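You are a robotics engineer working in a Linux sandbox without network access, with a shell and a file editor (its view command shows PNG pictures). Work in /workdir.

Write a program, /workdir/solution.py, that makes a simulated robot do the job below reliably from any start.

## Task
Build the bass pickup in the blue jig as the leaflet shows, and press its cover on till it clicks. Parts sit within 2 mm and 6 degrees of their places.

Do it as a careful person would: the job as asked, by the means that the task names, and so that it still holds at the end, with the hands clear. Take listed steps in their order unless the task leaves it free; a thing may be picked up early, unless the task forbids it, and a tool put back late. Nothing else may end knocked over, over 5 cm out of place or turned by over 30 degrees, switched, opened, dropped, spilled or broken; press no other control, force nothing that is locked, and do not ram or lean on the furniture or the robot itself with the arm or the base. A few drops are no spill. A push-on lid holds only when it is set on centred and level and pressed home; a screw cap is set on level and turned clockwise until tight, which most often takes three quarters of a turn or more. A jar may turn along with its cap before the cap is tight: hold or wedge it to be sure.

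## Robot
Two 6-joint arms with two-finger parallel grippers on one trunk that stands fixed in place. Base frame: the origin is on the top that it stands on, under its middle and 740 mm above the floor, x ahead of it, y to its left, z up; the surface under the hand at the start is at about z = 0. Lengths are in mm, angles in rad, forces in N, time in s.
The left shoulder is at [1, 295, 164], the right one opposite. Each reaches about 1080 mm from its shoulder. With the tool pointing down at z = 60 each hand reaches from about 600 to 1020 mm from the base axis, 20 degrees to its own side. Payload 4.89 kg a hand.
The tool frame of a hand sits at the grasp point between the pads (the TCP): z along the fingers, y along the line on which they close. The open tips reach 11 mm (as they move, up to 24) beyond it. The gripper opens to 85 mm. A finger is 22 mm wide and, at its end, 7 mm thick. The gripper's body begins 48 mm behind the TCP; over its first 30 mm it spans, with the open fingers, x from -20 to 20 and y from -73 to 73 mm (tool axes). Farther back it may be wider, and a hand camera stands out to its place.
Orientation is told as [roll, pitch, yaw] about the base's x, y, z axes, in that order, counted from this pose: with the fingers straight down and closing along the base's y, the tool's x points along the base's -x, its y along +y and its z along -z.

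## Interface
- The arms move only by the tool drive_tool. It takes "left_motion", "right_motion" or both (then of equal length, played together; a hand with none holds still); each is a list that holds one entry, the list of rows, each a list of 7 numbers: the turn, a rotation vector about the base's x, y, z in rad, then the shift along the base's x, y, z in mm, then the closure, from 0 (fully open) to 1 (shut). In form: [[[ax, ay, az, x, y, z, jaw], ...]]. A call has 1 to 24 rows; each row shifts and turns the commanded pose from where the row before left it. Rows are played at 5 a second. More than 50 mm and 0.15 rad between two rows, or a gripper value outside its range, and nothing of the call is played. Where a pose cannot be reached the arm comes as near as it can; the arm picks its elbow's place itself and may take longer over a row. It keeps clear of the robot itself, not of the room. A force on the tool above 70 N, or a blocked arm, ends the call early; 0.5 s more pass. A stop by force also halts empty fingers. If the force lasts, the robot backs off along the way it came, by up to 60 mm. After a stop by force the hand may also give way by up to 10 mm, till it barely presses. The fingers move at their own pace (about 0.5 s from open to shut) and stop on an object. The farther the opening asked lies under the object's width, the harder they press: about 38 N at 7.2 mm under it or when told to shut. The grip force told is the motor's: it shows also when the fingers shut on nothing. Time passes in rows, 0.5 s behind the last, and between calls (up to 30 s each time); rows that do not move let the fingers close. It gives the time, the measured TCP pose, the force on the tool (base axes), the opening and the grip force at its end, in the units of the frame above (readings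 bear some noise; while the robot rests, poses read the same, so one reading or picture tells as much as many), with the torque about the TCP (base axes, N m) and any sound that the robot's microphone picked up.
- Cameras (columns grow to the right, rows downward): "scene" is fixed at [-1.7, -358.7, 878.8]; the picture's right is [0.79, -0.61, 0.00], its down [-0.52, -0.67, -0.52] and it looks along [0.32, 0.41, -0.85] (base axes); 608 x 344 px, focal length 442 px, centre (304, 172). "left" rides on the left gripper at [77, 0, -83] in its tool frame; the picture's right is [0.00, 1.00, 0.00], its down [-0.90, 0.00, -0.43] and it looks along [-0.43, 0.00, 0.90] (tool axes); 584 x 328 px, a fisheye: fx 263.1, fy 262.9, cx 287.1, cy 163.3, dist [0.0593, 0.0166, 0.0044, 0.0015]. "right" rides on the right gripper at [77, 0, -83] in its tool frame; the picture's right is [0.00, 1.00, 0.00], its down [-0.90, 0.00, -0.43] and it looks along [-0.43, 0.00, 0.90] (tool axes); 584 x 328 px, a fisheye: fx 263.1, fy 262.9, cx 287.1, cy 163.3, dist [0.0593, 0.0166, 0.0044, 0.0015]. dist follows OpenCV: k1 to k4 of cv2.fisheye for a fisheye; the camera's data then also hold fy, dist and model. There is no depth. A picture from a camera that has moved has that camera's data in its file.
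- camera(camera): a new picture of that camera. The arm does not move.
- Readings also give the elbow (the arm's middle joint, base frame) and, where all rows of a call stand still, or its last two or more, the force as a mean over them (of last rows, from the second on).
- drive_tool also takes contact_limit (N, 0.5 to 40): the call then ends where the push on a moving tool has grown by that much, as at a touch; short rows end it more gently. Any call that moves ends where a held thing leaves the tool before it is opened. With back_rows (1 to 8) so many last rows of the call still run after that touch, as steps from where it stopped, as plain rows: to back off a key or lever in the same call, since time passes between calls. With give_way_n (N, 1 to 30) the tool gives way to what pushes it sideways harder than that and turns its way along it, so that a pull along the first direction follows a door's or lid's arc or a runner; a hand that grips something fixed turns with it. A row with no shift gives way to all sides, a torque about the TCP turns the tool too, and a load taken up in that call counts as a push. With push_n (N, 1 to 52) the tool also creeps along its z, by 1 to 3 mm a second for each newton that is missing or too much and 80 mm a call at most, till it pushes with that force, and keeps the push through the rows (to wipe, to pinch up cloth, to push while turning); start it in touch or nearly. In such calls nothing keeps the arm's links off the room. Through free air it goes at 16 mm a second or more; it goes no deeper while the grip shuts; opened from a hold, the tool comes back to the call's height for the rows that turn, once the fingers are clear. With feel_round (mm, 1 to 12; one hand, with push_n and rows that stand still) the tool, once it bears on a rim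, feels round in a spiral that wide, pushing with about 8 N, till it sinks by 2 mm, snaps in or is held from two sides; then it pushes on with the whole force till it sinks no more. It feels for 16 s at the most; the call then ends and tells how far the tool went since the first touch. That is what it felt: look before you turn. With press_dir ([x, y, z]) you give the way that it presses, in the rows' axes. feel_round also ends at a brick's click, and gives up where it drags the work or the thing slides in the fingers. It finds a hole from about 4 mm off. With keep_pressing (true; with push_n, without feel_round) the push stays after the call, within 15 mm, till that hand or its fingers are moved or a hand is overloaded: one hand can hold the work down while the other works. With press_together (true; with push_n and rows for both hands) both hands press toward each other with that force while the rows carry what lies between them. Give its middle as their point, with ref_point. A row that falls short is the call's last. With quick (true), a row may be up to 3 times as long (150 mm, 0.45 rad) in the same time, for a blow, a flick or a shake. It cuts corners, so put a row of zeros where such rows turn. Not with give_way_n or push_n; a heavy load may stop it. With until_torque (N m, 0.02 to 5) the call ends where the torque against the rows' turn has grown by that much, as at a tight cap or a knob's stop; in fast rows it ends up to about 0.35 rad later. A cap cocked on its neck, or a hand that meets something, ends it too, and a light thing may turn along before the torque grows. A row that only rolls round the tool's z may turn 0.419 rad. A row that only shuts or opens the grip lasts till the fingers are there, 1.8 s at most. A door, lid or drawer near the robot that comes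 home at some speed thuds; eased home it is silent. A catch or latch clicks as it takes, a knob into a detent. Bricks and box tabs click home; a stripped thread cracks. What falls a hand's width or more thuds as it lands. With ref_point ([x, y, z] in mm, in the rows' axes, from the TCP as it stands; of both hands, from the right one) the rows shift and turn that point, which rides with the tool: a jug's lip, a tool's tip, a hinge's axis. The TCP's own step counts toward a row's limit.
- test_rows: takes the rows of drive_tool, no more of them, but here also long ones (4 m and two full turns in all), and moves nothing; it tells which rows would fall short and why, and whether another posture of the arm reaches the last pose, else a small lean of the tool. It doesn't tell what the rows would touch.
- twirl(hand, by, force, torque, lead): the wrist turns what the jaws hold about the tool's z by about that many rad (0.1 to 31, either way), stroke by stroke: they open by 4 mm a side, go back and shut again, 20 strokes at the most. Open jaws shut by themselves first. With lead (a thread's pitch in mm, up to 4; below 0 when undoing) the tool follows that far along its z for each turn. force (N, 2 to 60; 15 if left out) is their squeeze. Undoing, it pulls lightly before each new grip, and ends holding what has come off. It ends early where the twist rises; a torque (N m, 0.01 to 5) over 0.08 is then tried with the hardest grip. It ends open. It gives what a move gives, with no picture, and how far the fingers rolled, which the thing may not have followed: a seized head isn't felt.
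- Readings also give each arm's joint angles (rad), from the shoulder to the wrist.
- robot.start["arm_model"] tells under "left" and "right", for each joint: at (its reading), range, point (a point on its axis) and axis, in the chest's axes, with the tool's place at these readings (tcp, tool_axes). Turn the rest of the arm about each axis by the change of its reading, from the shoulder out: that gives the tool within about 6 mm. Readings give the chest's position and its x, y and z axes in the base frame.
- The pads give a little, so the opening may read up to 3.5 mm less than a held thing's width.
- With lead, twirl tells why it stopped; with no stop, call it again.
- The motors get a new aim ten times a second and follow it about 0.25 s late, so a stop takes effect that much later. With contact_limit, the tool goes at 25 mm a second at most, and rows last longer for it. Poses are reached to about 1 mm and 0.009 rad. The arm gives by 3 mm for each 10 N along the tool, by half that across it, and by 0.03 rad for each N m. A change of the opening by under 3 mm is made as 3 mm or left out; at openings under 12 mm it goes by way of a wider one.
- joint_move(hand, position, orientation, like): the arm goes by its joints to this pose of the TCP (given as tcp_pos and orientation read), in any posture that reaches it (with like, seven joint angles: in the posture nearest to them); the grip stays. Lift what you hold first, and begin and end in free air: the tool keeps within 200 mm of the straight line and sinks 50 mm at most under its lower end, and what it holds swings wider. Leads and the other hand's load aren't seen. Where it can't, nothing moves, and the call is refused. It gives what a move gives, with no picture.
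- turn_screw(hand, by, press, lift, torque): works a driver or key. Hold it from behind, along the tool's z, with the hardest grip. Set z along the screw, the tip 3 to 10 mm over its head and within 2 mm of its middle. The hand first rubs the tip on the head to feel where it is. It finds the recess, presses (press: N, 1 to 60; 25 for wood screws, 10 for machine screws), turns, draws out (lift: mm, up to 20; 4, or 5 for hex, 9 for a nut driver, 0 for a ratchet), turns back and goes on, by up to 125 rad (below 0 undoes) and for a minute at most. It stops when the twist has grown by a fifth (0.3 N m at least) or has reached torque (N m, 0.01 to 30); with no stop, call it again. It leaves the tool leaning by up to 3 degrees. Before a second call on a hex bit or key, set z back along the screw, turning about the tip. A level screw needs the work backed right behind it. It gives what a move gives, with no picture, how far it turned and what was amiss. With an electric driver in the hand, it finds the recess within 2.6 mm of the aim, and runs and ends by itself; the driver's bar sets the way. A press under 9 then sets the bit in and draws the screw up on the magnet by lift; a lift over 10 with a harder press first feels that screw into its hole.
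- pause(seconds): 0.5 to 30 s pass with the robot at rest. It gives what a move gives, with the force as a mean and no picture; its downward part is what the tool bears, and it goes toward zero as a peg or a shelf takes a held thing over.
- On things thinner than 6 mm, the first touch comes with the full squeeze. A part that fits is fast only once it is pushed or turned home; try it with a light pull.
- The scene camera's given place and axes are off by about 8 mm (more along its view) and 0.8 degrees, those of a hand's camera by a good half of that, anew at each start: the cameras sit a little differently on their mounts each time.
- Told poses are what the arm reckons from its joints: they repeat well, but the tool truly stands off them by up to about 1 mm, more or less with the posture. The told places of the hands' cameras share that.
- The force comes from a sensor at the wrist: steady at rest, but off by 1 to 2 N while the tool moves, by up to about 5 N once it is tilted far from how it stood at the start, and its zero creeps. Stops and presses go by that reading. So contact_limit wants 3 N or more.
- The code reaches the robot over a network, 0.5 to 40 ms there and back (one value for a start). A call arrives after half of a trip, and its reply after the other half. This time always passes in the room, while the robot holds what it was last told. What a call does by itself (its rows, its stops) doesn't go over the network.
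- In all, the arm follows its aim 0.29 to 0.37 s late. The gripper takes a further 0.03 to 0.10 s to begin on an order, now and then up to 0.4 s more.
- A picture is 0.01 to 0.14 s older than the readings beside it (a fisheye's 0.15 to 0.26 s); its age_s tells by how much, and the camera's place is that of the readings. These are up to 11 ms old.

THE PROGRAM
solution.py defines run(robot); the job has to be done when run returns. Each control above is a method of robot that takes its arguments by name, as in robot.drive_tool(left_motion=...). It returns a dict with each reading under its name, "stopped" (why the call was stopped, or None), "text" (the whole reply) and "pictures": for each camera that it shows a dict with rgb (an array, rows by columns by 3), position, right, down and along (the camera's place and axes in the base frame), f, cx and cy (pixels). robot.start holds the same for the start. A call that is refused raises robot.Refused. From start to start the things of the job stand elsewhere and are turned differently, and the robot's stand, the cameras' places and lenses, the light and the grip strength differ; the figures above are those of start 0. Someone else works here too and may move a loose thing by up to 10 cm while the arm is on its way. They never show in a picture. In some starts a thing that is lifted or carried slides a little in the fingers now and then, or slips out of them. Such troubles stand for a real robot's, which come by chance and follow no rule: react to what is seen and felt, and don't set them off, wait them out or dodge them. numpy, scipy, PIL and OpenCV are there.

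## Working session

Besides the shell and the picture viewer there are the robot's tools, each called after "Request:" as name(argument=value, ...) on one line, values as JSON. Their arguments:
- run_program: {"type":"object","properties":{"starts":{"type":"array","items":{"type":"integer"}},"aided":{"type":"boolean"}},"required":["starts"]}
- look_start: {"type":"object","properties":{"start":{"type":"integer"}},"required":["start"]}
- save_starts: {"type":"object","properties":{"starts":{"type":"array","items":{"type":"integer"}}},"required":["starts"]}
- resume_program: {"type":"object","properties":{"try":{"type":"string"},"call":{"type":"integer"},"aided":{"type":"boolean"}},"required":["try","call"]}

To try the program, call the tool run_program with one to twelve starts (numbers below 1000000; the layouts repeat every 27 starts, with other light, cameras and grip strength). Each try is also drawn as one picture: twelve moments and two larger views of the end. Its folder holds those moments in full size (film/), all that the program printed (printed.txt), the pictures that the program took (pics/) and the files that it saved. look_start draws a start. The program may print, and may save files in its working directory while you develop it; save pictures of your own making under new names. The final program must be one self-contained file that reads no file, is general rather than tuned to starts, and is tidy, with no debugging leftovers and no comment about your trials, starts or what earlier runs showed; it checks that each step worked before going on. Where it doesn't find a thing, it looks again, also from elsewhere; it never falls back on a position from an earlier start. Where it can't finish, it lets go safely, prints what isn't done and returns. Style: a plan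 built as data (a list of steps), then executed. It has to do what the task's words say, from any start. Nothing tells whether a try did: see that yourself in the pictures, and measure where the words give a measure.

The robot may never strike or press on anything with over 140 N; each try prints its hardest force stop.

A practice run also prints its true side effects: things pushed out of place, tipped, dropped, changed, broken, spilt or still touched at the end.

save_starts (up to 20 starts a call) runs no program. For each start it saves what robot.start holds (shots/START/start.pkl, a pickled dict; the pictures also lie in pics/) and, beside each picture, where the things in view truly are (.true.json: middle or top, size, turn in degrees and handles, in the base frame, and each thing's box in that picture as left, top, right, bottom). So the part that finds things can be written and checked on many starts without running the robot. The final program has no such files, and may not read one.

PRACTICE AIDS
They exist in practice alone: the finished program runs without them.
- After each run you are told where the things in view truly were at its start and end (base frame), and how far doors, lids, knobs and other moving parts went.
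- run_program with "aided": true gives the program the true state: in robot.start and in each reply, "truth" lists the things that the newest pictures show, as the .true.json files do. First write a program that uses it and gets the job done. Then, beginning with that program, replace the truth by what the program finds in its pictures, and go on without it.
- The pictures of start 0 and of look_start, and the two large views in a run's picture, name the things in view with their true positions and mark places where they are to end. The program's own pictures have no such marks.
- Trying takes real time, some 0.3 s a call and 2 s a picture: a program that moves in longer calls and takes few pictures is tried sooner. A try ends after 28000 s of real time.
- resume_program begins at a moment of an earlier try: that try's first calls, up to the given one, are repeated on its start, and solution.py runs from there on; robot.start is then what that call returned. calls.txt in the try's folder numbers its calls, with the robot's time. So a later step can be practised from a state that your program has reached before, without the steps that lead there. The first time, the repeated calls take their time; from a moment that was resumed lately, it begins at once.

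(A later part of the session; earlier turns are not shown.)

```bash
cd /workdir && free -m; grep -h "^END" runs/029_start*/log.txt; cat runs/029_start166/printed.txt | tail -3; dmesg 2>/dev/null | tail -5; sed -n '/== 5/,$p' /tmp/l176.txt | head -60
```

```text
               total        used        free      shared  buff/cache   available
Mem:            3984         364        2978          13         879        3619
Swap:              0           0           0
END calls 639 cpu 105 MB 356
END calls 1433 cpu 340 MB 505
END calls 802 cpu 131 MB 354
END calls 518 cpu 84 MB 355
END calls 653 cpu 103 MB 362
END calls 878 cpu 158 MB 354
END calls 761 cpu 141 MB 376
END calls 728 cpu 126 MB 359
END calls 1204 cpu 166 MB 376
END calls 682 cpu 105 MB 355
far spacer: the spacer slipped out of the fingers
far spacer: the spacer is no longer where it was
== 5 far coil after call 270 t=395.1 cpu=61
 grasp right at [317.3  -22.1    8.02  -0.1    0.01  89.92] cost 1.3 [317.24 -22.1   39.95   0.1   -0.01 -90.08] 24.0 36.0 True
 confirm #273 coil True [316.94 -22.46   7.92  -0.1   -0.08  89.96] 0.97
 DROP at row 6
!! far coil: the coil slipped out of the fingers
 seek coil missing 0  [294.35  86.87   0.29   0.26  -0.24 171.15] 0.97
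 search coil [280.11 146.59  66.82] missing 0 [array([294.35,  86.87,   0.29,   0.26,  -0.24, 171.15])]
 grasp right at [294.35  86.87   0.29   0.26  -0.24 171.15] cost 2.0 [294.5   86.99  32.21  -0.26   0.24  -8.85] 24.0 30.5 True
 confirm #296 coil True [294.44  87.01   0.17   0.26  -0.3  171.17] 0.79
!! far coil: the hand met something before it got to the coil
 seek coil missing 0  [294.37  86.9    0.23   0.41  -0.15 171.27] 0.92
 search coil [294.44  87.01   0.17] missing 0 [array([294.37,  86.9 ,   0.23,   0.41,  -0.15, 171.27])]
 grasp right at [294.37  86.9    0.23   0.41  -0.15 171.27] cost 3.2 [288.55  88.02  32.17  -0.41   0.15  -8.73] 24.0 30.5 True
 confirm #314 coil True [294.74  87.15   0.22   0.41  -0.16 171.17] 0.81
!! far coil: the hand met something before it got to the coil
 seek coil missing 0  [294.58  87.02   0.45  -0.31   0.39 171.26] 0.91
 search coil [294.74  87.15   0.22] missing 0 [array([294.58,  87.02,   0.45,  -0.31,   0.39, 171.26])]
 grasp right at [294.58  87.02   0.45  -0.31   0.39 171.26] cost 3.2 [300.27  85.97  32.41   0.31  -0.39  -8.74] 24.0 30.5 True
 confirm #332 coil True [294.33  87.05   0.45  -0.31   0.32 171.2 ] 0.77
!! far coil: the hand met something before it got to the coil
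 seek coil missing 0  [294.43  87.     0.17   0.04   0.17 171.25] 0.9
 search coil [294.33  87.05   0.45] missing 0 [array([294.43,  87.  ,   0.17,   0.04,   0.17, 171.25])]
 grasp right at [294.43  87.     0.17   0.04   0.17 171.25] cost 4.4 [282.48  88.86  32.06  -0.04  -0.17  -8.75] 24.0 30.5 True
 confirm #350 coil True [294.77  87.06   0.12   0.04   0.1  171.19] 0.83
!! far coil: the hand met something before it got to the coil
 seek coil missing 0  [294.42  86.99   0.14   0.09   0.12 171.25] 0.91
 search coil [294.77  87.06   0.12] missing 0 [array([294.42,  86.99,   0.14,   0.09,   0.12, 171.25])]
 grasp right at [294.42  86.99   0.14   0.09   0.12 171.25] cost 4.4 [306.22  85.22  32.09  -0.09  -0.12  -8.75] 24.0 30.5 True
 confirm #368 coil True [294.54  87.05   0.16   0.09   0.13 171.23] 0.7
!! far coil: the hand met something before it got to the coil
 seek coil missing 0  [294.35  87.05   0.07  -0.13   0.04 171.25] 0.91
 search coil [294.54  87.05   0.16] missing 0 [array([294.35,  87.05,   0.07,  -0.13,   0.04, 171.25])]
 grasp right at [294.35  87.05   0.07  -0.13   0.04 171.25] cost 5.9 [274.55  90.02  31.98   0.13  -0.04  -8.75] 24.0 30.5 True
 confirm #386 coil True [294.67  87.11   0.1   -0.13   0.06 171.19] 0.83
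!! far coil: the hand met something before it got to the coil
 seek coil missing 0  [294.44  86.92   0.13   0.46   0.03 171.28] 0.9
 search coil [294.67  87.11   0.1 ] missing 0 [array([294.44,  86.92,   0.13,   0.46,   0.03, 171.28])]
 grasp right at [294.44  86.92   0.13   0.46   0.03 171.28] cost 7.9 [264.81  91.72  32.04  -0.46  -0.03  -8.72] 24.0 30.5 False
 confirm #404 coil True [294.62  86.89   0.16   0.46   0.03 171.16] 0.89
!! far coil: the hand met something before it got to the coil
 seek coil missing 0  [294.54  86.87   0.26  -0.03   0.25 171.29] 0.89
 search coil [294.62  86.89   0.16] missing 0 [array([294.54,  86.87,   0.26,  -0.03,   0.25, 171.29])]
 grasp right at [294.54  86.87   0.26  -0.03   0.25 171.29] cost 6.0 [314.17  83.85  32.27   0.03  -0.25  -8.71] 24.0 30.5 True
 confirm #422 coil True [294.64  86.98   0.22  -0.03   0.21 171.29] 0.81
!! far coil: the hand met something before it got to the coil
 seek coil missing 0  [294.4   86.69   0.78   1.53  -0.46 171.24] 0.91
 search coil [294.64  86.98   0.22] missing 0 [array([294.4 ,  86.69,   0.78,   1.53,  -0.46, 171.24])]
 grasp right at [294.4   86.69   0.78   1.53  -0.46 171.24] cost 9.9 [255.25  93.59  33.01  -1.53   0.46  -8.76] 24.0 30.5 False
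 confirm #440 coil True [294.01  86.64   0.85   1.52  -0.39 171.18] 0.88
!! far coil: the hand met something before it got to the coil
 seek coil missing 0  [294.44  87.08   0.13   0.23   0.08 171.24] 0.91
 search coil [294.01  86.64   0.85] missing 0 [array([294.44,  87.08,   0.13,   0.23,   0.08, 171.24])]
 grasp right at [294.44  87.08   0.13   0.23   0.08 171.24] cost 11.9 [244.99  94.82  31.98  -0.23  -0.08  -8.76] 24.0 30.5 False
 confirm #458 coil True [294.26  87.06   0.07   0.23   0.01 171.2 ] 0.88
!! far coil: the hand met something before it got to the coil
 seek coil missing 0  [294.41  87.05   0.23   0.09   0.21 171.26] 0.9
 search coil [294.26  87.06   0.07] missing 0 [array([294.41,  87.05,   0.23,   0.09,   0.21, 171.26])]
 grasp right at [294.41  87.05   0.23   0.09   0.21 171.26] cost 17.0 [294.3   87.12  32.16  -0.09  -0.21  -8.74] 24.0 30.5 True
 confirm #476 coil True [294.6   86.73   0.12   0.09   0.13 171.26] 0.77
!! far coil: the hand met something before it got to the coil
```

```bash
cd /workdir && cat t73.py; python t73.py 029_start166 120 124 127 130 133 143 | tail -2; grep -n camera runs/029_start166/calls.txt | awk '{printf "%s ", $1}' | sed 's/[0-9]*://g'
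```

```text
from rep import *
import sys
R=Run(sys.argv[1]); cs=[int(a) for a in sys.argv[2:]] or R.cams[-6:]
print(R.cams[-25:])
ims=[]
for c in cs:
    v=R.V(c); im=v.rgb.clip(0,255).astype(np.uint8).copy()
    cv2.putText(im,str(c),(5,20),0,.7,(255,255,0),2); ims.append(im)
while len(ims)%3: ims.append(ims[0]*0)
cv2.imwrite('v/'+sys.argv[1][-3:]+'.png',np.vstack([np.hstack(ims[i:i+3]) for i in range(0,len(ims),3)])[...,::-1])
[156, 159, 162, 165, 168, 171, 174, 177, 180, 183, 186, 189, 193, 196, 201, 204, 207, 210, 213, 216, 220, 223, 226, 230, 233]
6 9 12 15 19 22 25 28 31 34 37 40 43 46 49 52 55 58 61 64 67 70 73 76 79 88 91 104 107 116 126 129 133 136 140 143 147 150 153 156 159 162 165 168 171 174 177 180 183 186 189 193 196 201 204 207 210 213 216 220 223 226 230 233 Traceback (most recent call last):
  File "/workdir/t73.py", line 7, in <module>
    v=R.V(c); im=v.rgb.clip(0,255).astype(np.uint8).copy()
  File "/workdir/rep.py", line 27, in V
    f=s.fs[s.cams.index(c)]; return View(load_pic(f),s.rig.arms[f[:-4].split('_')[-1]],opening)
           ~~~~~~~~~~~~^^^
ValueError: 120 is not in list
```

```bash
cd /workdir && grep -v test: runs/029_start176/log.txt | sed -n '/confirm #296/,+8p' | cut -c1-170; python t73.py 029_start176 285 288 291 296 314 332 2>&1 | tail -3;  grep -n camera runs/029_start176/calls.txt | awk '{printf "%s ", $1}' | sed 's/[0-9]*://g'; grep -A22 ^mount runs/029_start176/log.txt | cut -c1-100
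```

```text
 confirm #296 coil True [294.44  87.01   0.17   0.26  -0.3  171.17] 0.79
   #297 r n1 d [ -0.14  -0.05 -19.93]  -> [294.4  86.5  56.4] [  -2    5 -152] F [-0.5  0.   0.2] w 30.8  
   #298 r n5 d [ -0.     0.1  -17.79] co=5 -> [294.9  86.9  39.1] [  -2    4 -152] F [-0.5 -0.3  0.5] w 30.8  
   #299 r n6 d [-0.12 -0.   -7.  ] co=4.0 -> [294.5  86.   35.8] [  -2    5 -152] F [-0.8 -0.8  0.4] w 30.8 STOP 
   #300 r n4 d [ 0.14  0.08 25.  ]  -> [294.3  86.7  60.7] [  -2    4 -152] F [-0.4 -0.2 -0.1] w 30.8  
!! far coil: the hand met something before it got to the coil
   #301 r n3 d [ 0.  0. 25.]  -> [294.2  86.9  86. ] [  -2    4 -152] F [-0.7 -0.1 -0.6] w 30.8  
   #303 r n5 d [23.85  0.1  33.9 ]  -> [318.1  86.2 119.9] [ -4 249  -7] F [-0.8  0.2 -1.3] w 84.7  
   #306 r n14 d [-3.82 89.17 -0.05]  -> [314.9 176.2 120. ] [  -2  248 1567] F [-0.1 -0.3  0.3] w 84.7  
    f=s.fs[s.cams.index(c)]; return View(load_pic(f),s.rig.arms[f[:-4].split('_')[-1]],opening)
           ~~~~~~~~~~~~^^^
ValueError: 285 is not in list
6 9 12 15 19 22 25 28 31 34 37 40 43 46 49 52 55 58 61 64 67 71 74 77 80 89 92 105 108 117 120 135 138 147 150 163 166 182 185 189 192 205 208 220 223 232 235 239 242 255 258 270 273 286 289 293 296 304 307 311 314 322 325 329 332 340 343 347 350 358 361 365 368 376 379 383 386 394 397 401 404 412 415 419 422 430 433 437 440 448 451 455 458 466 469 473 476 484 487 491 494 502 505 509 512 mount [-2.89  2.04  9.17 -0.48  0.1   0.36]
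   jig [269.37 170.1    0.01   0.    -0.    -9.58]
   cover [421.36 -59.59   8.45  -0.36   0.26  91.34]
   baseplate [403.78 350.46  14.27  -0.5    0.03  91.43]
   spacer [334.64 348.76  14.1    0.07   0.1   91.5 ]
   spacer [290.54 347.63  14.14   0.3   -0.28  91.47]
   coil [359.3  -61.1    8.12  -0.07  -0.11  91.48]
   coil [317.3  -22.1    8.02  -0.1    0.01  89.92]
   magnet [208.4  345.63  14.04   0.17  -0.05  91.53]
   magnet [250.45 346.42  13.76  -0.23   0.14  91.63]
   pole piece [ 318.35 -114.02   17.5     0.      0.      0.  ]
   pole piece [153.53 -63.19   9.5    0.     0.     0.  ]
   pole piece [253.7  -63.84  17.5    0.     0.     0.  ]
   pole piece [167.03  15.98   9.5    0.     0.     0.  ]
   pole piece [ 166.2  -125.69    9.5     0.      0.      0.  ]
   pole piece [ 302.35 -161.84    9.5     0.      0.      0.  ]
   pole piece [ 278.35 -146.19   17.5     0.      0.      0.  ]
   pole piece [ 375.68 -170.19    4.75   90.     87.99]
   pole piece [213.2  -94.69  18.25   0.    11.46 144.74]
   pole piece [ 308.03 -246.19    9.5     0.      0.      0.  ]
bench [313.31 142.7   -0.    -0.     0.     1.48] cloth [array([ 367., -505.,    0.,  655., -181.,  
== 0 baseplate after call 77 t=120.2 cpu=43
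   #79 r n12 d [191.34 412.53  -8.39]  -> [402.2 350.5  75.2] [  -7    0 1602] F [-0.4 -0.6 -0.4] w 
```

```bash
cd /workdir && ls && wc -l src/* && cat cfg.py && cat build.py
```

```text
base.py
build.py
cal.pkl
cam0.py
cfg.py
dev.py
dev_collect.py
dump.py
e1.py
e10.py
e11.py
e12.py
e13.py
e14.py
e15.py
e2.py
e3.py
e4.py
e5.py
e6.py
e7.py
e8.py
e9.py
ed.py
exp1.py
explore.py
jigfit.pkl
jigfit2.pkl
jigfit3.pkl
m1.py
m2.py
m3.py
meas.py
mont.py
off.py
offrun.py
parts.pkl
pics
poles.pkl
poles_before_wb.pkl
poles_keep.pkl
rep.py
runs
shots
sol_dev_keep.py
solution.py
src
src_old1
src_old2
src_old3
src_old4
src_old5
src_old6
src_old7
src_old8
start0
startposes.pkl
summ.py
t1.py
t10.py
t11.py
t12.py
t13.py
t14.py
t15.py
t16.py
t17.py
t18.py
t19.py
t2.py
t20.py
t21.py
t22.py
t23.py
t24.py
t25.py
t26.py
t27.py
t28.py
t29.py
t3.py
t30.py
t31.py
t32.py
t33.py
t34.py
t35.py
t36.py
t37.py
t38.py
t39.py
t4.py
t40.py
t41.py
t42.py
t43.py
t44.py
t45.py
t46.py
t47.py
t48.py
t49.py
t5.py
t50.py
t51.py
t52.py
t53.py
t54.py
t55.py
t56.py
t57.py
t58.py
t59.py
t6.py
t60.py
t61.py
t62.py
t63.py
t7.py
t70.py
t71.py
t72.py
t73.py
t74.pkl
t74.py
t75.py
t76.py
t76.txt
t77.py
t78.py
t79.py
t8.py
t80.py
t81.py
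t82.pkl
t82.py
t83.py
t84.py
t9.py
t_trays.py
v
   345 src/1_shapes.py
   410 src/2_vision.py
   275 src/3_motion.py
   282 src/4_finding.py
   121 src/5_grips.py
   277 src/6_scout.py
   430 src/7_job.py
    30 src/8_plan.py
  2170 total
STOP_AT=99; DROPS=(2,1)
"""python build.py [devfile.py ...] : concatenates src into solution.py (with dev files appended)."""
import sys,glob
def source(): return '\n\n'.join(open(f).read().strip('\n')+'\n' for f in sorted(glob.glob('/workdir/src/[0-9]_*.py')))
if __name__=='__main__':
    s=source()+''.join('\n\n'+open(f).read() for f in sys.argv[1:])
    compile(s,'solution.py','exec'); open('/workdir/solution.py','w').write(s); print(len(s.splitlines()),'lines')
```

```bash
cd /workdir && cat src/7_job.py
```

```text
# ---------------------------------------------------------------- handling the parts

LONGEST_DROP = 7.6      # a part is let go no higher over its seat than this
SNAP_FORCE = 36.0
ATTEMPTS = 14
CLOTH_MARGIN = 18.0
TOPPLING = 0.95         # let go at this roll, a flat part falls onto its underside
# Parts whose bevels let the hand feel them in, if they are held up this high over their seats.
FELT_IN = {POLE: 8.0, COVER: 5.2}
TAMP_OPENINGS = {SPACER: 10.0, COVER: 38.0}
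# How far a part may be from where it is thought to be, along and about its own axes.
IN_THE_HAND = (1.0, 0.4, 0.5, 0.005, 0.008, 0.006)
POLE_IN_HAND = (2.0, 0.25, 0.4, 0.005, 0.03, 1e-4)
SLID_IN_HAND = (3.0, 0.3, 2.0, 0.005, 0.08, 0.005)
# How far the grip on a part that was put down may stray from the one intended.
STRAYS = np.vstack([sign * np.diag([15, 15, 0, 0, 0, 0.15])[[0, 1, 5]] for sign in SIDES])
# Where to try, along and across the seat, as long as a flat part bears on a rim.
TRIES = [(0, 0), (0, 0), (0.8, 0), (-0.8, 0), (0, 0.7), (0, -0.7), (1.6, 0), (-1.6, 0)]


class Job(Scout):
    """Moves the parts into the jig."""

    def __init__(self, robot):
        super().__init__(robot)
        self.failed = []        # the hand's frames in grasps that came to nothing
        self.part = None        # the part at work, until it is known to rest somewhere

    # ------------------------------------------------ taking

    def go_to_grasp(self, thing):
        """Bring a hand over a thing for the best grasp in reach. Tells that grasp, or None."""
        rig = self.rig
        grasps = [grasp._replace(cost=grasp.cost + 15 * self.failures(grasp) + self.cloth_risk(grasp))
                  for grasp in roomy_grasps(thing, rig.obstacles(thing))]
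        for arm in rig.arms.values():
            choices = [(grasp.cost + 0.3 * abs(pose[5] - arm.aim[5]), grasp, pose)
                       for grasp in grasps for pose in rig.windings(arm, grasp.hand)]
            for _, grasp, pose in sorted(choices, key=lambda choice: choice[0]):
                if rig.reaches(arm, pose) and rig.reaches(arm, backed(pose, HOVER)):
                    self.use(arm)
                    if rig.travel(arm, backed(pose, HOVER), grasp.opening, then=[pose, raised(pose, 40)]):
                        return grasp
        return None

    def drag_free(self, shape):
        """Slide a thing round which the fingers have no room to a freer place, pressing on its top."""
        rig, points = self.rig, hand_skin(0.0)
        bearings = [yaw_of(thing.frame) + k * np.pi / 4 for thing in (rig.bench, self.built["jig"]) for k in range(8)]
        for thing, arm in itertools.product(self.stock(shape), rig.arms.values()):
            others = rig.obstacles(thing)
            poses = [pose for hand in touches(thing) for pose in rig.windings(arm, hand) if rig.reaches(arm, pose)]
            ways = itertools.islice(ways_out(thing, others, bearings), 12 if poses else 0)
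            drags = ((way, pose, pose + np.r_[way, 0, 0, 0]) for way in ways for pose in poses)
            free = (drag for drag in drags if rig.clearance(points, [drag[1], *between(*drag[1:], 8, 1)], others) > 1.5)
            for way, pose, goal in itertools.islice(free, 8):
                self.use(arm)
                if rig.travel(arm, raised(pose, 30), 0.0, then=[pose, goal]):
                    return self.drag(thing, way)

    def drag(self, thing, way):
        """Lower the finger tips onto a thing, draw it along a way and see where it ends."""
        rig, arm = self.rig, self.arm
        rig.creep(arm, raised(arm.aim, -22), step=5)
        if not rig.creep(arm, raised(arm.aim, -12), force=5, step=1):
            rig.drive(arm, raised(arm.aim, -1.8))
            rig.creep(arm, arm.aim + np.r_[way, 0, 0, 0], force=15, step=4)
        rig.drive(arm, raised(arm.aim, 8), raised(arm.aim, 40), step=8)
        self.relocate(thing, thing.position + way)

    def failures(self, grasp):
        """How often a grasp much like this one has failed."""
        changes = [step_between(grasp.hand, hand @ turn) for hand in self.failed for turn in HALF_TURNS]
        return sum(norm(change[:3]) < 5 and norm(change[3:]) < 0.15 for change in changes)

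    def cloth_risk(self, grasp):
        """By how much the hand would come too near to the cloth, whose shape is only roughly known."""
        return CLOTH_MARGIN - gaps(apply(grasp.hand, hand_skin(grasp.opening)), self.rig.cloth, CLOTH_MARGIN).min()

    def feel_top(self, thing, pose):
        """Touch a thing's top with the shut finger tips. Tells by how much it lies nearer to the hand
        than the pictures showed."""
        rig, arm = self.rig, self.arm
        top = backed(pose, thing.shape.face[0, 2] + tip_reach(0) - spot(inv(thing.frame), pose[:3])[2])
        rig.drive(arm, backed(top, 12), opening=0, settle=2)
        rig.creep(arm, backed(top, 3), force=5, step=3)
        touched = not rig.creep(arm, backed(top, -2.5), force=3, step=0.4)
        nearer = spot(inv(frame(*top)), rig.pose(arm)[:3])[2]
        rig.drive(arm, backed(top, 12), step=5)
        return nearer if touched and abs(nearer) < 2.5 else 0.0

    def take(self, thing, grasp):
        """Look once more, go down to a thing, grip it and lift it."""
        rig, arm, before, name = self.rig, self.arm, thing.frame, thing.shape.name
        self.failed.append(grasp.hand)
        if not self.confirm(thing):
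            raise Trouble(f"the {name} is no longer where it was")
        change = frame(*(thing.position - before[:3, 3])) if thing.shape is POLE else thing.frame @ inv(before)
        pose = pose_of(change @ grasp.hand @ frame(y=-arm.middle), arm.aim[5])
        if thing.shape is MAGNET:
            nearer = self.feel_top(thing, pose)
            pose, thing.frame = backed(pose, nearer), thing.frame @ frame(z=nearer)
            rig.set_opening(arm, grasp.opening)
        else:
            rig.drive(arm, backed(pose, 25))
        if rig.creep(arm, backed(pose, 7), force=5, step=5):
            rig.creep(arm, pose)
        if norm(rig.pose(arm)[:3] - pose[:3]) > 2.2:
            rig.drive(arm, backed(arm.aim, 25), step=8)
            raise Trouble(f"the hand met something before it got to the {name}")
        rig.set_opening(arm, grasp.width - 8)
        if not grasp.width - 4 < rig.width(arm) < grasp.width + 1.5:
            rig.set_opening(arm, grasp.opening)
            raise Trouble(f"the fingers missed the {name}")
        self.hold(thing, grasp.width)
        self.failed.pop()
        rig.drive(arm, raised(arm.aim, 8), step=3)
        rig.drive(arm, raised(arm.aim, 32), step=12)

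    def hold(self, thing, width):
        """Note that the hand holds a thing: the pads bring it to their middle and square to them."""
        arm = self.arm
        grip = inv(frame(*self.rig.pose(arm))) @ thing.frame
        if thing.shape is POLE or abs(grip[2, 1]) < 0.7:
            pitch = np.arctan2(grip[0, 2], grip[2, 2]) if thing.shape is POLE else np.arctan2(-grip[2, 0], grip[0, 0])
            turn = {"roll": np.pi / 2} if width == POLE_LONG else {"pitch": wrap(pitch, np.pi)}
            grip, thing.shape = frame(grip[0, 3], arm.middle, grip[2, 3], **turn), thing.shape.kind
        arm.held, arm.span, thing.views = thing, width, []
        arm.grip = arm.taken = grip

    def release(self):
        rig, arm = self.rig, self.arm
        pressing = max(rig.force(arm)[2] - 1, 0)
        if pressing > 2:
            rig.drive(arm, raised(arm.aim, pressing / 3.3), step=1.5)
        arm.held = None
        rig.drive(arm, arm.aim, opening=arm.span + 8, settle=1)
        rig.drive(arm, backed(arm.aim, 12), step=4)
        rig.drive(arm, raised(arm.aim, 18))

    def way_to_rest(self):
        """How to put the held thing on the bench: a pole piece upright if the grip allows, a part
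        that is held on its side so that it topples onto its underside. Tells the frames of the thing
        and of the hand, and of the hand as it will take the thing again."""
        arm, shape = self.arm, self.arm.held.shape
        if shape is not POLE:
            roll = 0 if shape is shape.kind else np.sign(arm.grip[2, 1]) * TOPPLING
            rest = frame(z=width_of(shape) / 2 * abs(np.sin(roll)), roll=roll)
            return rest, rest @ inv(arm.grip), frame(z=shape.face[0, 2] + 16)
        (x, _, z), axis = arm.grip[:3, 3], arm.grip[:3, 2]
        if arm.span != POLE_LONG and foot_room(x, z + POLE_REACH, np.arctan2(axis[0], axis[2])) > 1.5:
            standing = frame(z=POLE_LONG / 2)
            return standing, standing @ inv(arm.grip), frame(z=POLE_LONG - 5 + POLE_REACH)
        lying = frame(z=POLE_RADIUS, yaw=np.pi / 2 * (arm.span == POLE_LONG))
        low = -z + POLE_LONG / 2 * abs(axis[2]) + POLE_RADIUS * norm(axis[:2])
        return (lying @ frame(pitch=np.pi / 2), frame(x=-x, z=max(low, POLE_REACH)),
                lying @ frame(pitch=STEEPEST) @ frame(x=-5, z=POLE_REACH + 3))

    def set_down(self):
        """Put what the hand holds on a free place of the bench, where it is easy to take again."""
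        rig, arm, thing = self.rig, self.arm, self.arm.held
        rest, hand, again = self.way_to_rest()
        others = [other for other in rig.obstacles() if other.shape is not BENCH_TOP]
        outline, points = apply(rest, skin(thing.shape.boxes, 10)), hand_skin(arm.span + 12)
        spots = apply(rig.bench.frame, [(x, y, 0) for x in range(-200, 120, 25) for y in range(-210, 211, 30)])
        places = [frame(x, y, yaw=yaw_of(rig.bench.frame) + turn * np.pi / 4)
                  for x, y, _ in spots[gaps(spots, others, 40.0) > 24] for turn in range(8)]
        choices = [(norm(pose[:2] - arm.aim[:2]) + norm(place[:3, 3] - rig.bench.position) + 30 * abs(pose[5] - arm.aim[5]),
                    pose, place) for place in places for pose in rig.windings(arm, place @ hand)]
        for _, pose, place in sorted(choices, key=lambda choice: choice[0]):
            next_grip = pose_of(place @ again, pose[5])
            poses = [pose, raised(pose, 48), backed(next_grip, HOVER), next_grip]
            if (gaps(apply(place, outline), others).min() > 18 and rig.clearance(points, poses, others) > 6
                    and all(rig.reaches(arm, each + stray) for each in poses[2:] for stray in STRAYS)
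                    and rig.travel(arm, raised(pose, 48), then=poses)):
                rig.creep(arm, raised(pose, 6), step=6)
                rig.creep(arm, raised(pose, -4), force=3, step=0.7)
                thing.frame = frame(*(rig.pose(arm) - pose)[:2]) @ place @ rest
                return self.release()
        rig.creep(arm, raised(arm.aim, -arm.aim[2]), force=3, step=3)
        self.release()

    # ------------------------------------------------ placing

    def seat_of(self, step):
        return self.built[step.host].frame @ frame(*step.offset)

    def seat_poses(self, step):
        """The poses in which the hand would hold its part in its seat, the nearest first."""
        arm, seat = self.arm, self.seat_of(step)
        poses = [pose for turn in HALF_TURNS for pose in self.rig.windings(arm, seat @ turn @ inv(arm.grip))]
        return sorted(poses, key=lambda pose: abs(pose[5] - arm.aim[5]))

    def lowest(self, pose):
        """How near to such a pose the hand may go before a finger would touch what is built."""
        points = swept_tips(self.arm.span, self.arm.span + 8)
        return next(height for height in np.arange(0, 99, 0.5)
                    if self.rig.clearance(points, [raised(pose, height)], self.built.values()) > 0.7)

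    def headroom(self, step):
        """How high over its seat a part passes everything that is built."""
        top = max(thing.position[2] + thing.shape.high[2] for thing in self.built.values())
        return top - self.seat_of(step)[2, 3] - step.shape.low[2]

    def hovers(self, step, seated):
        """Where to stop and look before going down to a pose. A pole piece stops over the jig's bare
        margin, against whose blue its outline shows; a part that would hide the jig stops beside it."""
        jig, seat = self.built["jig"].frame, self.seat_of(step)[:3, 3]
        ahead, side = np.sign([frame(*seated)[:3, 0] @ jig[:3, 0], spot(inv(jig), seat)[1]])
        if step.shape is POLE:
            stops = [spot(jig, (-45 * ahead, 41 * side, 0))]
        elif step.shape in (PLATE, COVER):
            stops = sorted(apply(jig, [(0, 84 * side, 0) for side in SIDES]), key=lambda stop: norm(stop - self.arm.aim[:3]))
        else:
            stops = []
        return [seated + np.r_[(stop - seat)[:2], self.headroom(step) + 22, 0, 0, 0] for stop in (*stops, seat)]

    def go_over_seat(self, step):
        """Carry the part to the jig. Tells whether the grip on it allows to seat it."""
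        rig, arm = self.rig, self.arm
        points, others = hand_skin(arm.span + 8), rig.obstacles(*self.built.values())
        poses = [pose for pose in self.seat_poses(step) if rig.reaches(arm, pose) and self.lowest(pose) < LONGEST_DROP
                 and rig.clearance(points, [pose, raised(pose, 30)], others) > 2]
        return any(rig.travel(arm, hover, then=[raised(pose, 20), pose]) for pose in poses for hover in self.hovers(step, pose))

    def gauge_pole(self):
        """Fit the outline of the pole piece in the hand to a new picture, which is returned."""
        arm, view = self.arm, self.look()
        outline = Thing(POLE_OUTLINE, view.hand @ arm.grip)
        shifts = np.arange(-4, 4.1, 0.25)
        frames = np.array([view.hand @ frame(x=x) @ arm.grip for x in shifts])
        merits = support(outline, frames, [view], [], 0.7) * np.exp(-0.5 * (shifts / 5) ** 2)
        outline.frame = frames[merits.argmax()]
        fit([outline], [view], POLE_IN_HAND, reaches=(1.5, 1.25, 1.25))
        arm.held.frame, arm.grip = outline.frame, inv(view.hand) @ outline.frame
        return view

    def watch_grip(self):
        """Fit the flat part in the hand to a new picture, which is returned. If it seems to have slid,
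        it is sought anew with the help of a second picture that has another background."""
        arm, view = self.arm, self.look()
        held = arm.held
        held.frame = view.hand @ arm.grip
        fit([held], [view], IN_THE_HAND, expected=view.hand @ arm.taken)
        arm.grip = inv(view.hand) @ held.frame
        if agreement([held], [view]) > 0.62:
            arm.middle += 0.3 * (arm.grip[1, 3] - arm.middle)
            return view
        self.rig.drive(arm, raised(arm.aim, 18), arm.aim + [9, 9, 18, 0, 0, 0], settle=2)
        earlier, view = copy.copy(view), self.look()
        earlier.told, earlier.fingers = view.told, view.fingers
        held.frame = view.hand @ arm.grip
        slid = Thing(held.shape, held.frame)
        home_in(slid, [earlier, view], SLID_IN_HAND, rounds=5)
        fit([slid], [earlier, view], SLID_IN_HAND, expected=held.frame)
        self.slide = (agreement([held], [earlier, view]), agreement([slid], [earlier, view]), inv(view.hand) @ slid.frame)
        if agreement([slid], [earlier, view]) > agreement([held], [earlier, view]) + 0.15:
            held.frame = slid.frame
            arm.grip = arm.taken = inv(view.hand) @ slid.frame
        return view

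    def sight(self, step, view, play=0.4):
        """Fit the jig and the host of a step's part to a picture. Tells whether the jig is still there."""
        if not self.refit(view, play):
            return False
        if play and step.host != "jig":
            fit([self.built[step.host]], [view], 0.75 * play * IN_ITS_PLAY, self.screens())
        return True

    def insert(self, step, aside):
        """Lower the part into its seat as far as the fingers may go. Tells whether it went in."""
        rig, arm = self.rig, self.arm
        seated = self.seat_poses(step)[0]
        seated[:3] += self.seat_of(step)[:3, :2] @ aside
        lowest = max(self.lowest(seated) - 1, -1.0)
        above = raised(seated, max(arm.aim[2] - seated[2], step.entry + 4))
        rig.creep(arm, above, raised(seated, step.entry + 4), force=10, step=2, settle=0)
        if rig.creep(arm, raised(seated, step.entry + 2.5), step=0.5):
            rig.creep(arm, raised(seated, step.entry - 2), force=5, step=0.4)
        for force in (5, 8, 11):
            height = rig.pose(arm)[2] - seated[2]
            if height < max(lowest, 0) + 1.5:
                break
            if force == 8 and height > FELT_IN.get(step.shape, np.inf):
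                rig.drive(arm, arm.aim, settle=2, push_n=7, feel_round=3.5, press_dir=[0, 0, -1])
            rig.creep(arm, np.r_[arm.aim[:2], seated[2] + lowest, arm.aim[3:]], force=force, step=1)
        return rig.pose(arm)[2] < seated[2] + min(max(step.entry - 1.3, lowest + 0.5), LONGEST_DROP)

    def snap(self):
        """Press the cover down till it clicks."""
        self.rig.creep(self.arm, raised(self.arm.aim, -16), force=SNAP_FORCE)

    def tamp(self, step):
        """Press a part home with the finger tips, rubbing it round if it stands a little proud of its
        seat. Tells whether it ends at the right height."""
        rig, arm, shape = self.rig, self.arm, step.shape
        opening = TAMP_OPENINGS.get(shape, 0.0)
        hand = self.seat_of(step) @ frame(z=shape.face[0, 2] + tip_reach(opening))
        flush = min((pose for turn in HALF_TURNS for pose in rig.windings(arm, hand @ turn)),
                    key=lambda pose: abs(pose[5] - arm.aim[5]))
        rig.drive(arm, raised(flush, max(arm.aim[2] - flush[2], 24)), opening=opening, settle=2)
        rig.creep(arm, raised(flush, 10), force=5, step=5)
        self.felt = []
        for radius in (0, 1.5, 3):
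            if radius:
                circle = np.c_[ring(0, 0, 0, radius, 12)[:, :3], np.zeros((12, 3))]
                rig.drive(arm, *(arm.aim + circle), arm.aim, step=0.7, push_n=4)
            rig.creep(arm, np.r_[arm.aim[:2], flush[2] - 4, arm.aim[3:]], force=10, step=1.5)
            if shape is COVER and rig.pose(arm)[2] < flush[2] + 4:
                self.snap()
            proud = rig.pose(arm)[2] - flush[2]
            self.felt.append(proud)
            if not 1.6 < proud < 12:
                break
        rig.drive(arm, raised(arm.aim, 8), raised(arm.aim, 26), step=9)
        return abs(proud) < 1.6

    def looks_seated(self, step, thing):
        """Whether a new picture shows a part down in its seat."""
        self.rig.drive(self.arm, raised(self.arm.aim, 20), opening=JAW_SPAN, settle=2)
        view, others = self.look(), self.screens(thing)
        thing.frame = self.seat_of(step)
        self.refit(view, 1.0)
        seat = thing.frame = self.seat_of(step)
        if thing.shape is POLE:
            heights = np.arange(-2, 12, 0.5)
            merits = pole_merit(np.array([seat @ frame(z=z) for z in heights]), [view], [], 0.7)
            self.note = (merits.max(), heights[merits.argmax()])
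            return merits.max() > 0.1 and heights[merits.argmax()] < 1.8
        if thing.shape is not MAGNET:
            fit([thing], [view], IN_ITS_PLAY, others)
        self.note = agreement([thing], [view], others, 1.75)
        return self.note > 0.4 and (thing.shape is not MAGNET or has_its_colour(thing, [view], others))

    def check_seat(self, step, thing):
        """Whether a part that has been let go sits right, to the eye and to the touch."""
        if step.shape is POLE or (step.shape is COVER and self.rig.clicked):
            return self.looks_seated(step, thing) or self.tamp(step)
        return self.tamp(step) and self.looks_seated(step, thing)

    def place(self, step):
        """Seat the part that hangs over the jig, and let it go."""
        rig, arm, is_pole = self.rig, self.arm, step.shape is POLE
        watch = self.gauge_pole if is_pole else self.watch_grip
        if not self.sight(step, watch()):
            self.follow_jig()
            if not (self.go_over_seat(step) and self.sight(step, watch())):
                raise Trouble("the jig has been moved out of reach")
        rig.drive(arm, raised(self.seat_poses(step)[0], self.headroom(step) + 14), step=15)
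        for aside in TRIES[:1] if is_pole else TRIES:
            rig.creep(arm, raised(self.seat_poses(step)[0], step.entry + 6), force=6, step=5, settle=2)
            self.sight(step, self.look() if is_pole else watch(), 0 if step.shape is COVER else 0.4)
            if self.insert(step, aside):
                rig.clicked = False
                if step.shape is COVER:
                    self.snap()
                return self.release()
        raise Trouble(f"the {step.shape.name} did not go in")

    # ------------------------------------------------ one step of the plan

    def fetch(self, step):
        """Bring a hand over a part for a step: first one that lies on the jig, else the handiest.
        Tells the part and the grasp."""
        def trouble(thing):
            on_jig = gaps(thing.position[None], [self.built["jig"]])[0] < 30 and thing.position[2] > 20
            return norm(thing.position - self.seat_of(step)[:3, 3]) + 500 * tilt_of(thing.frame) - 2000 * on_jig

        for remedy in (None, self.review, *[self.drag_free] * 3):
            if remedy:
                remedy(step.shape)
            for thing in sorted(self.stock(step.shape), key=trouble):
                grasp = self.go_to_grasp(thing)
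                if grasp:
                    return thing, grasp
        raise Stuck(f"there is no {step.shape.name} that a hand can take")

    def attempt(self, step):
        """Take a part and seat it, or put it down for a better grip. Tells whether it is seated."""
        thing, grasp = self.fetch(step)
        self.part = thing
        self.take(thing, grasp)
        if not (grasp.direct and self.go_over_seat(step)):
            self.set_down()
            self.part = None
            if tilt_of(thing.frame) > 0.05 and not (thing.shape is POLE and self.inspect(thing) > FAINT_POLE):
                self.relocate(thing, thing.position)
            return False
        self.place(step)
        if not self.check_seat(step, thing):
            raise Trouble(f"the {step.shape.name} is not in its seat")
        return True

    def recover(self, step):
        """After a mishap, put the part down or find where it is. Tells whether that is in its seat."""
        rig, arm, thing = self.rig, self.arm, self.part
        point = thing.position
        rig.drive(arm, raised(arm.aim, 25), step=10)
        if arm.held:
            self.set_down()
            self.part = None
            return False
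        if norm(point[:2] - self.seat_of(step)[:2, 3]) < 20 and self.tamp(step):
            if self.looks_seated(step, thing) or step.shape is POLE:
                return True
        self.part = None
        self.mishaps.append(point)
        self.relocate(thing, point)
        return False

    def build(self, step):
        """Fetch a part, put it in its seat and check it there; after a mishap, try again."""
        for _ in range(ATTEMPTS):
            try:
                if (self.part and self.recover(step)) or self.attempt(step):
                    self.built[step.name], self.part = self.part, None
                    return
            except Trouble as trouble:
                print(f"{step.name}: {trouble}")
        raise Stuck(f"the {step.name} could not be fitted")

    def withdraw(self):
        """Put down whatever is still held and take the hand clear of the work."""
        rig, arm = self.rig, self.arm
        if arm.held:
            with contextlib.suppress(Trouble):
                rig.drive(arm, raised(arm.aim, 25), step=10)
                self.set_down()
        with contextlib.suppress(Trouble):
            rig.park(arm)
```

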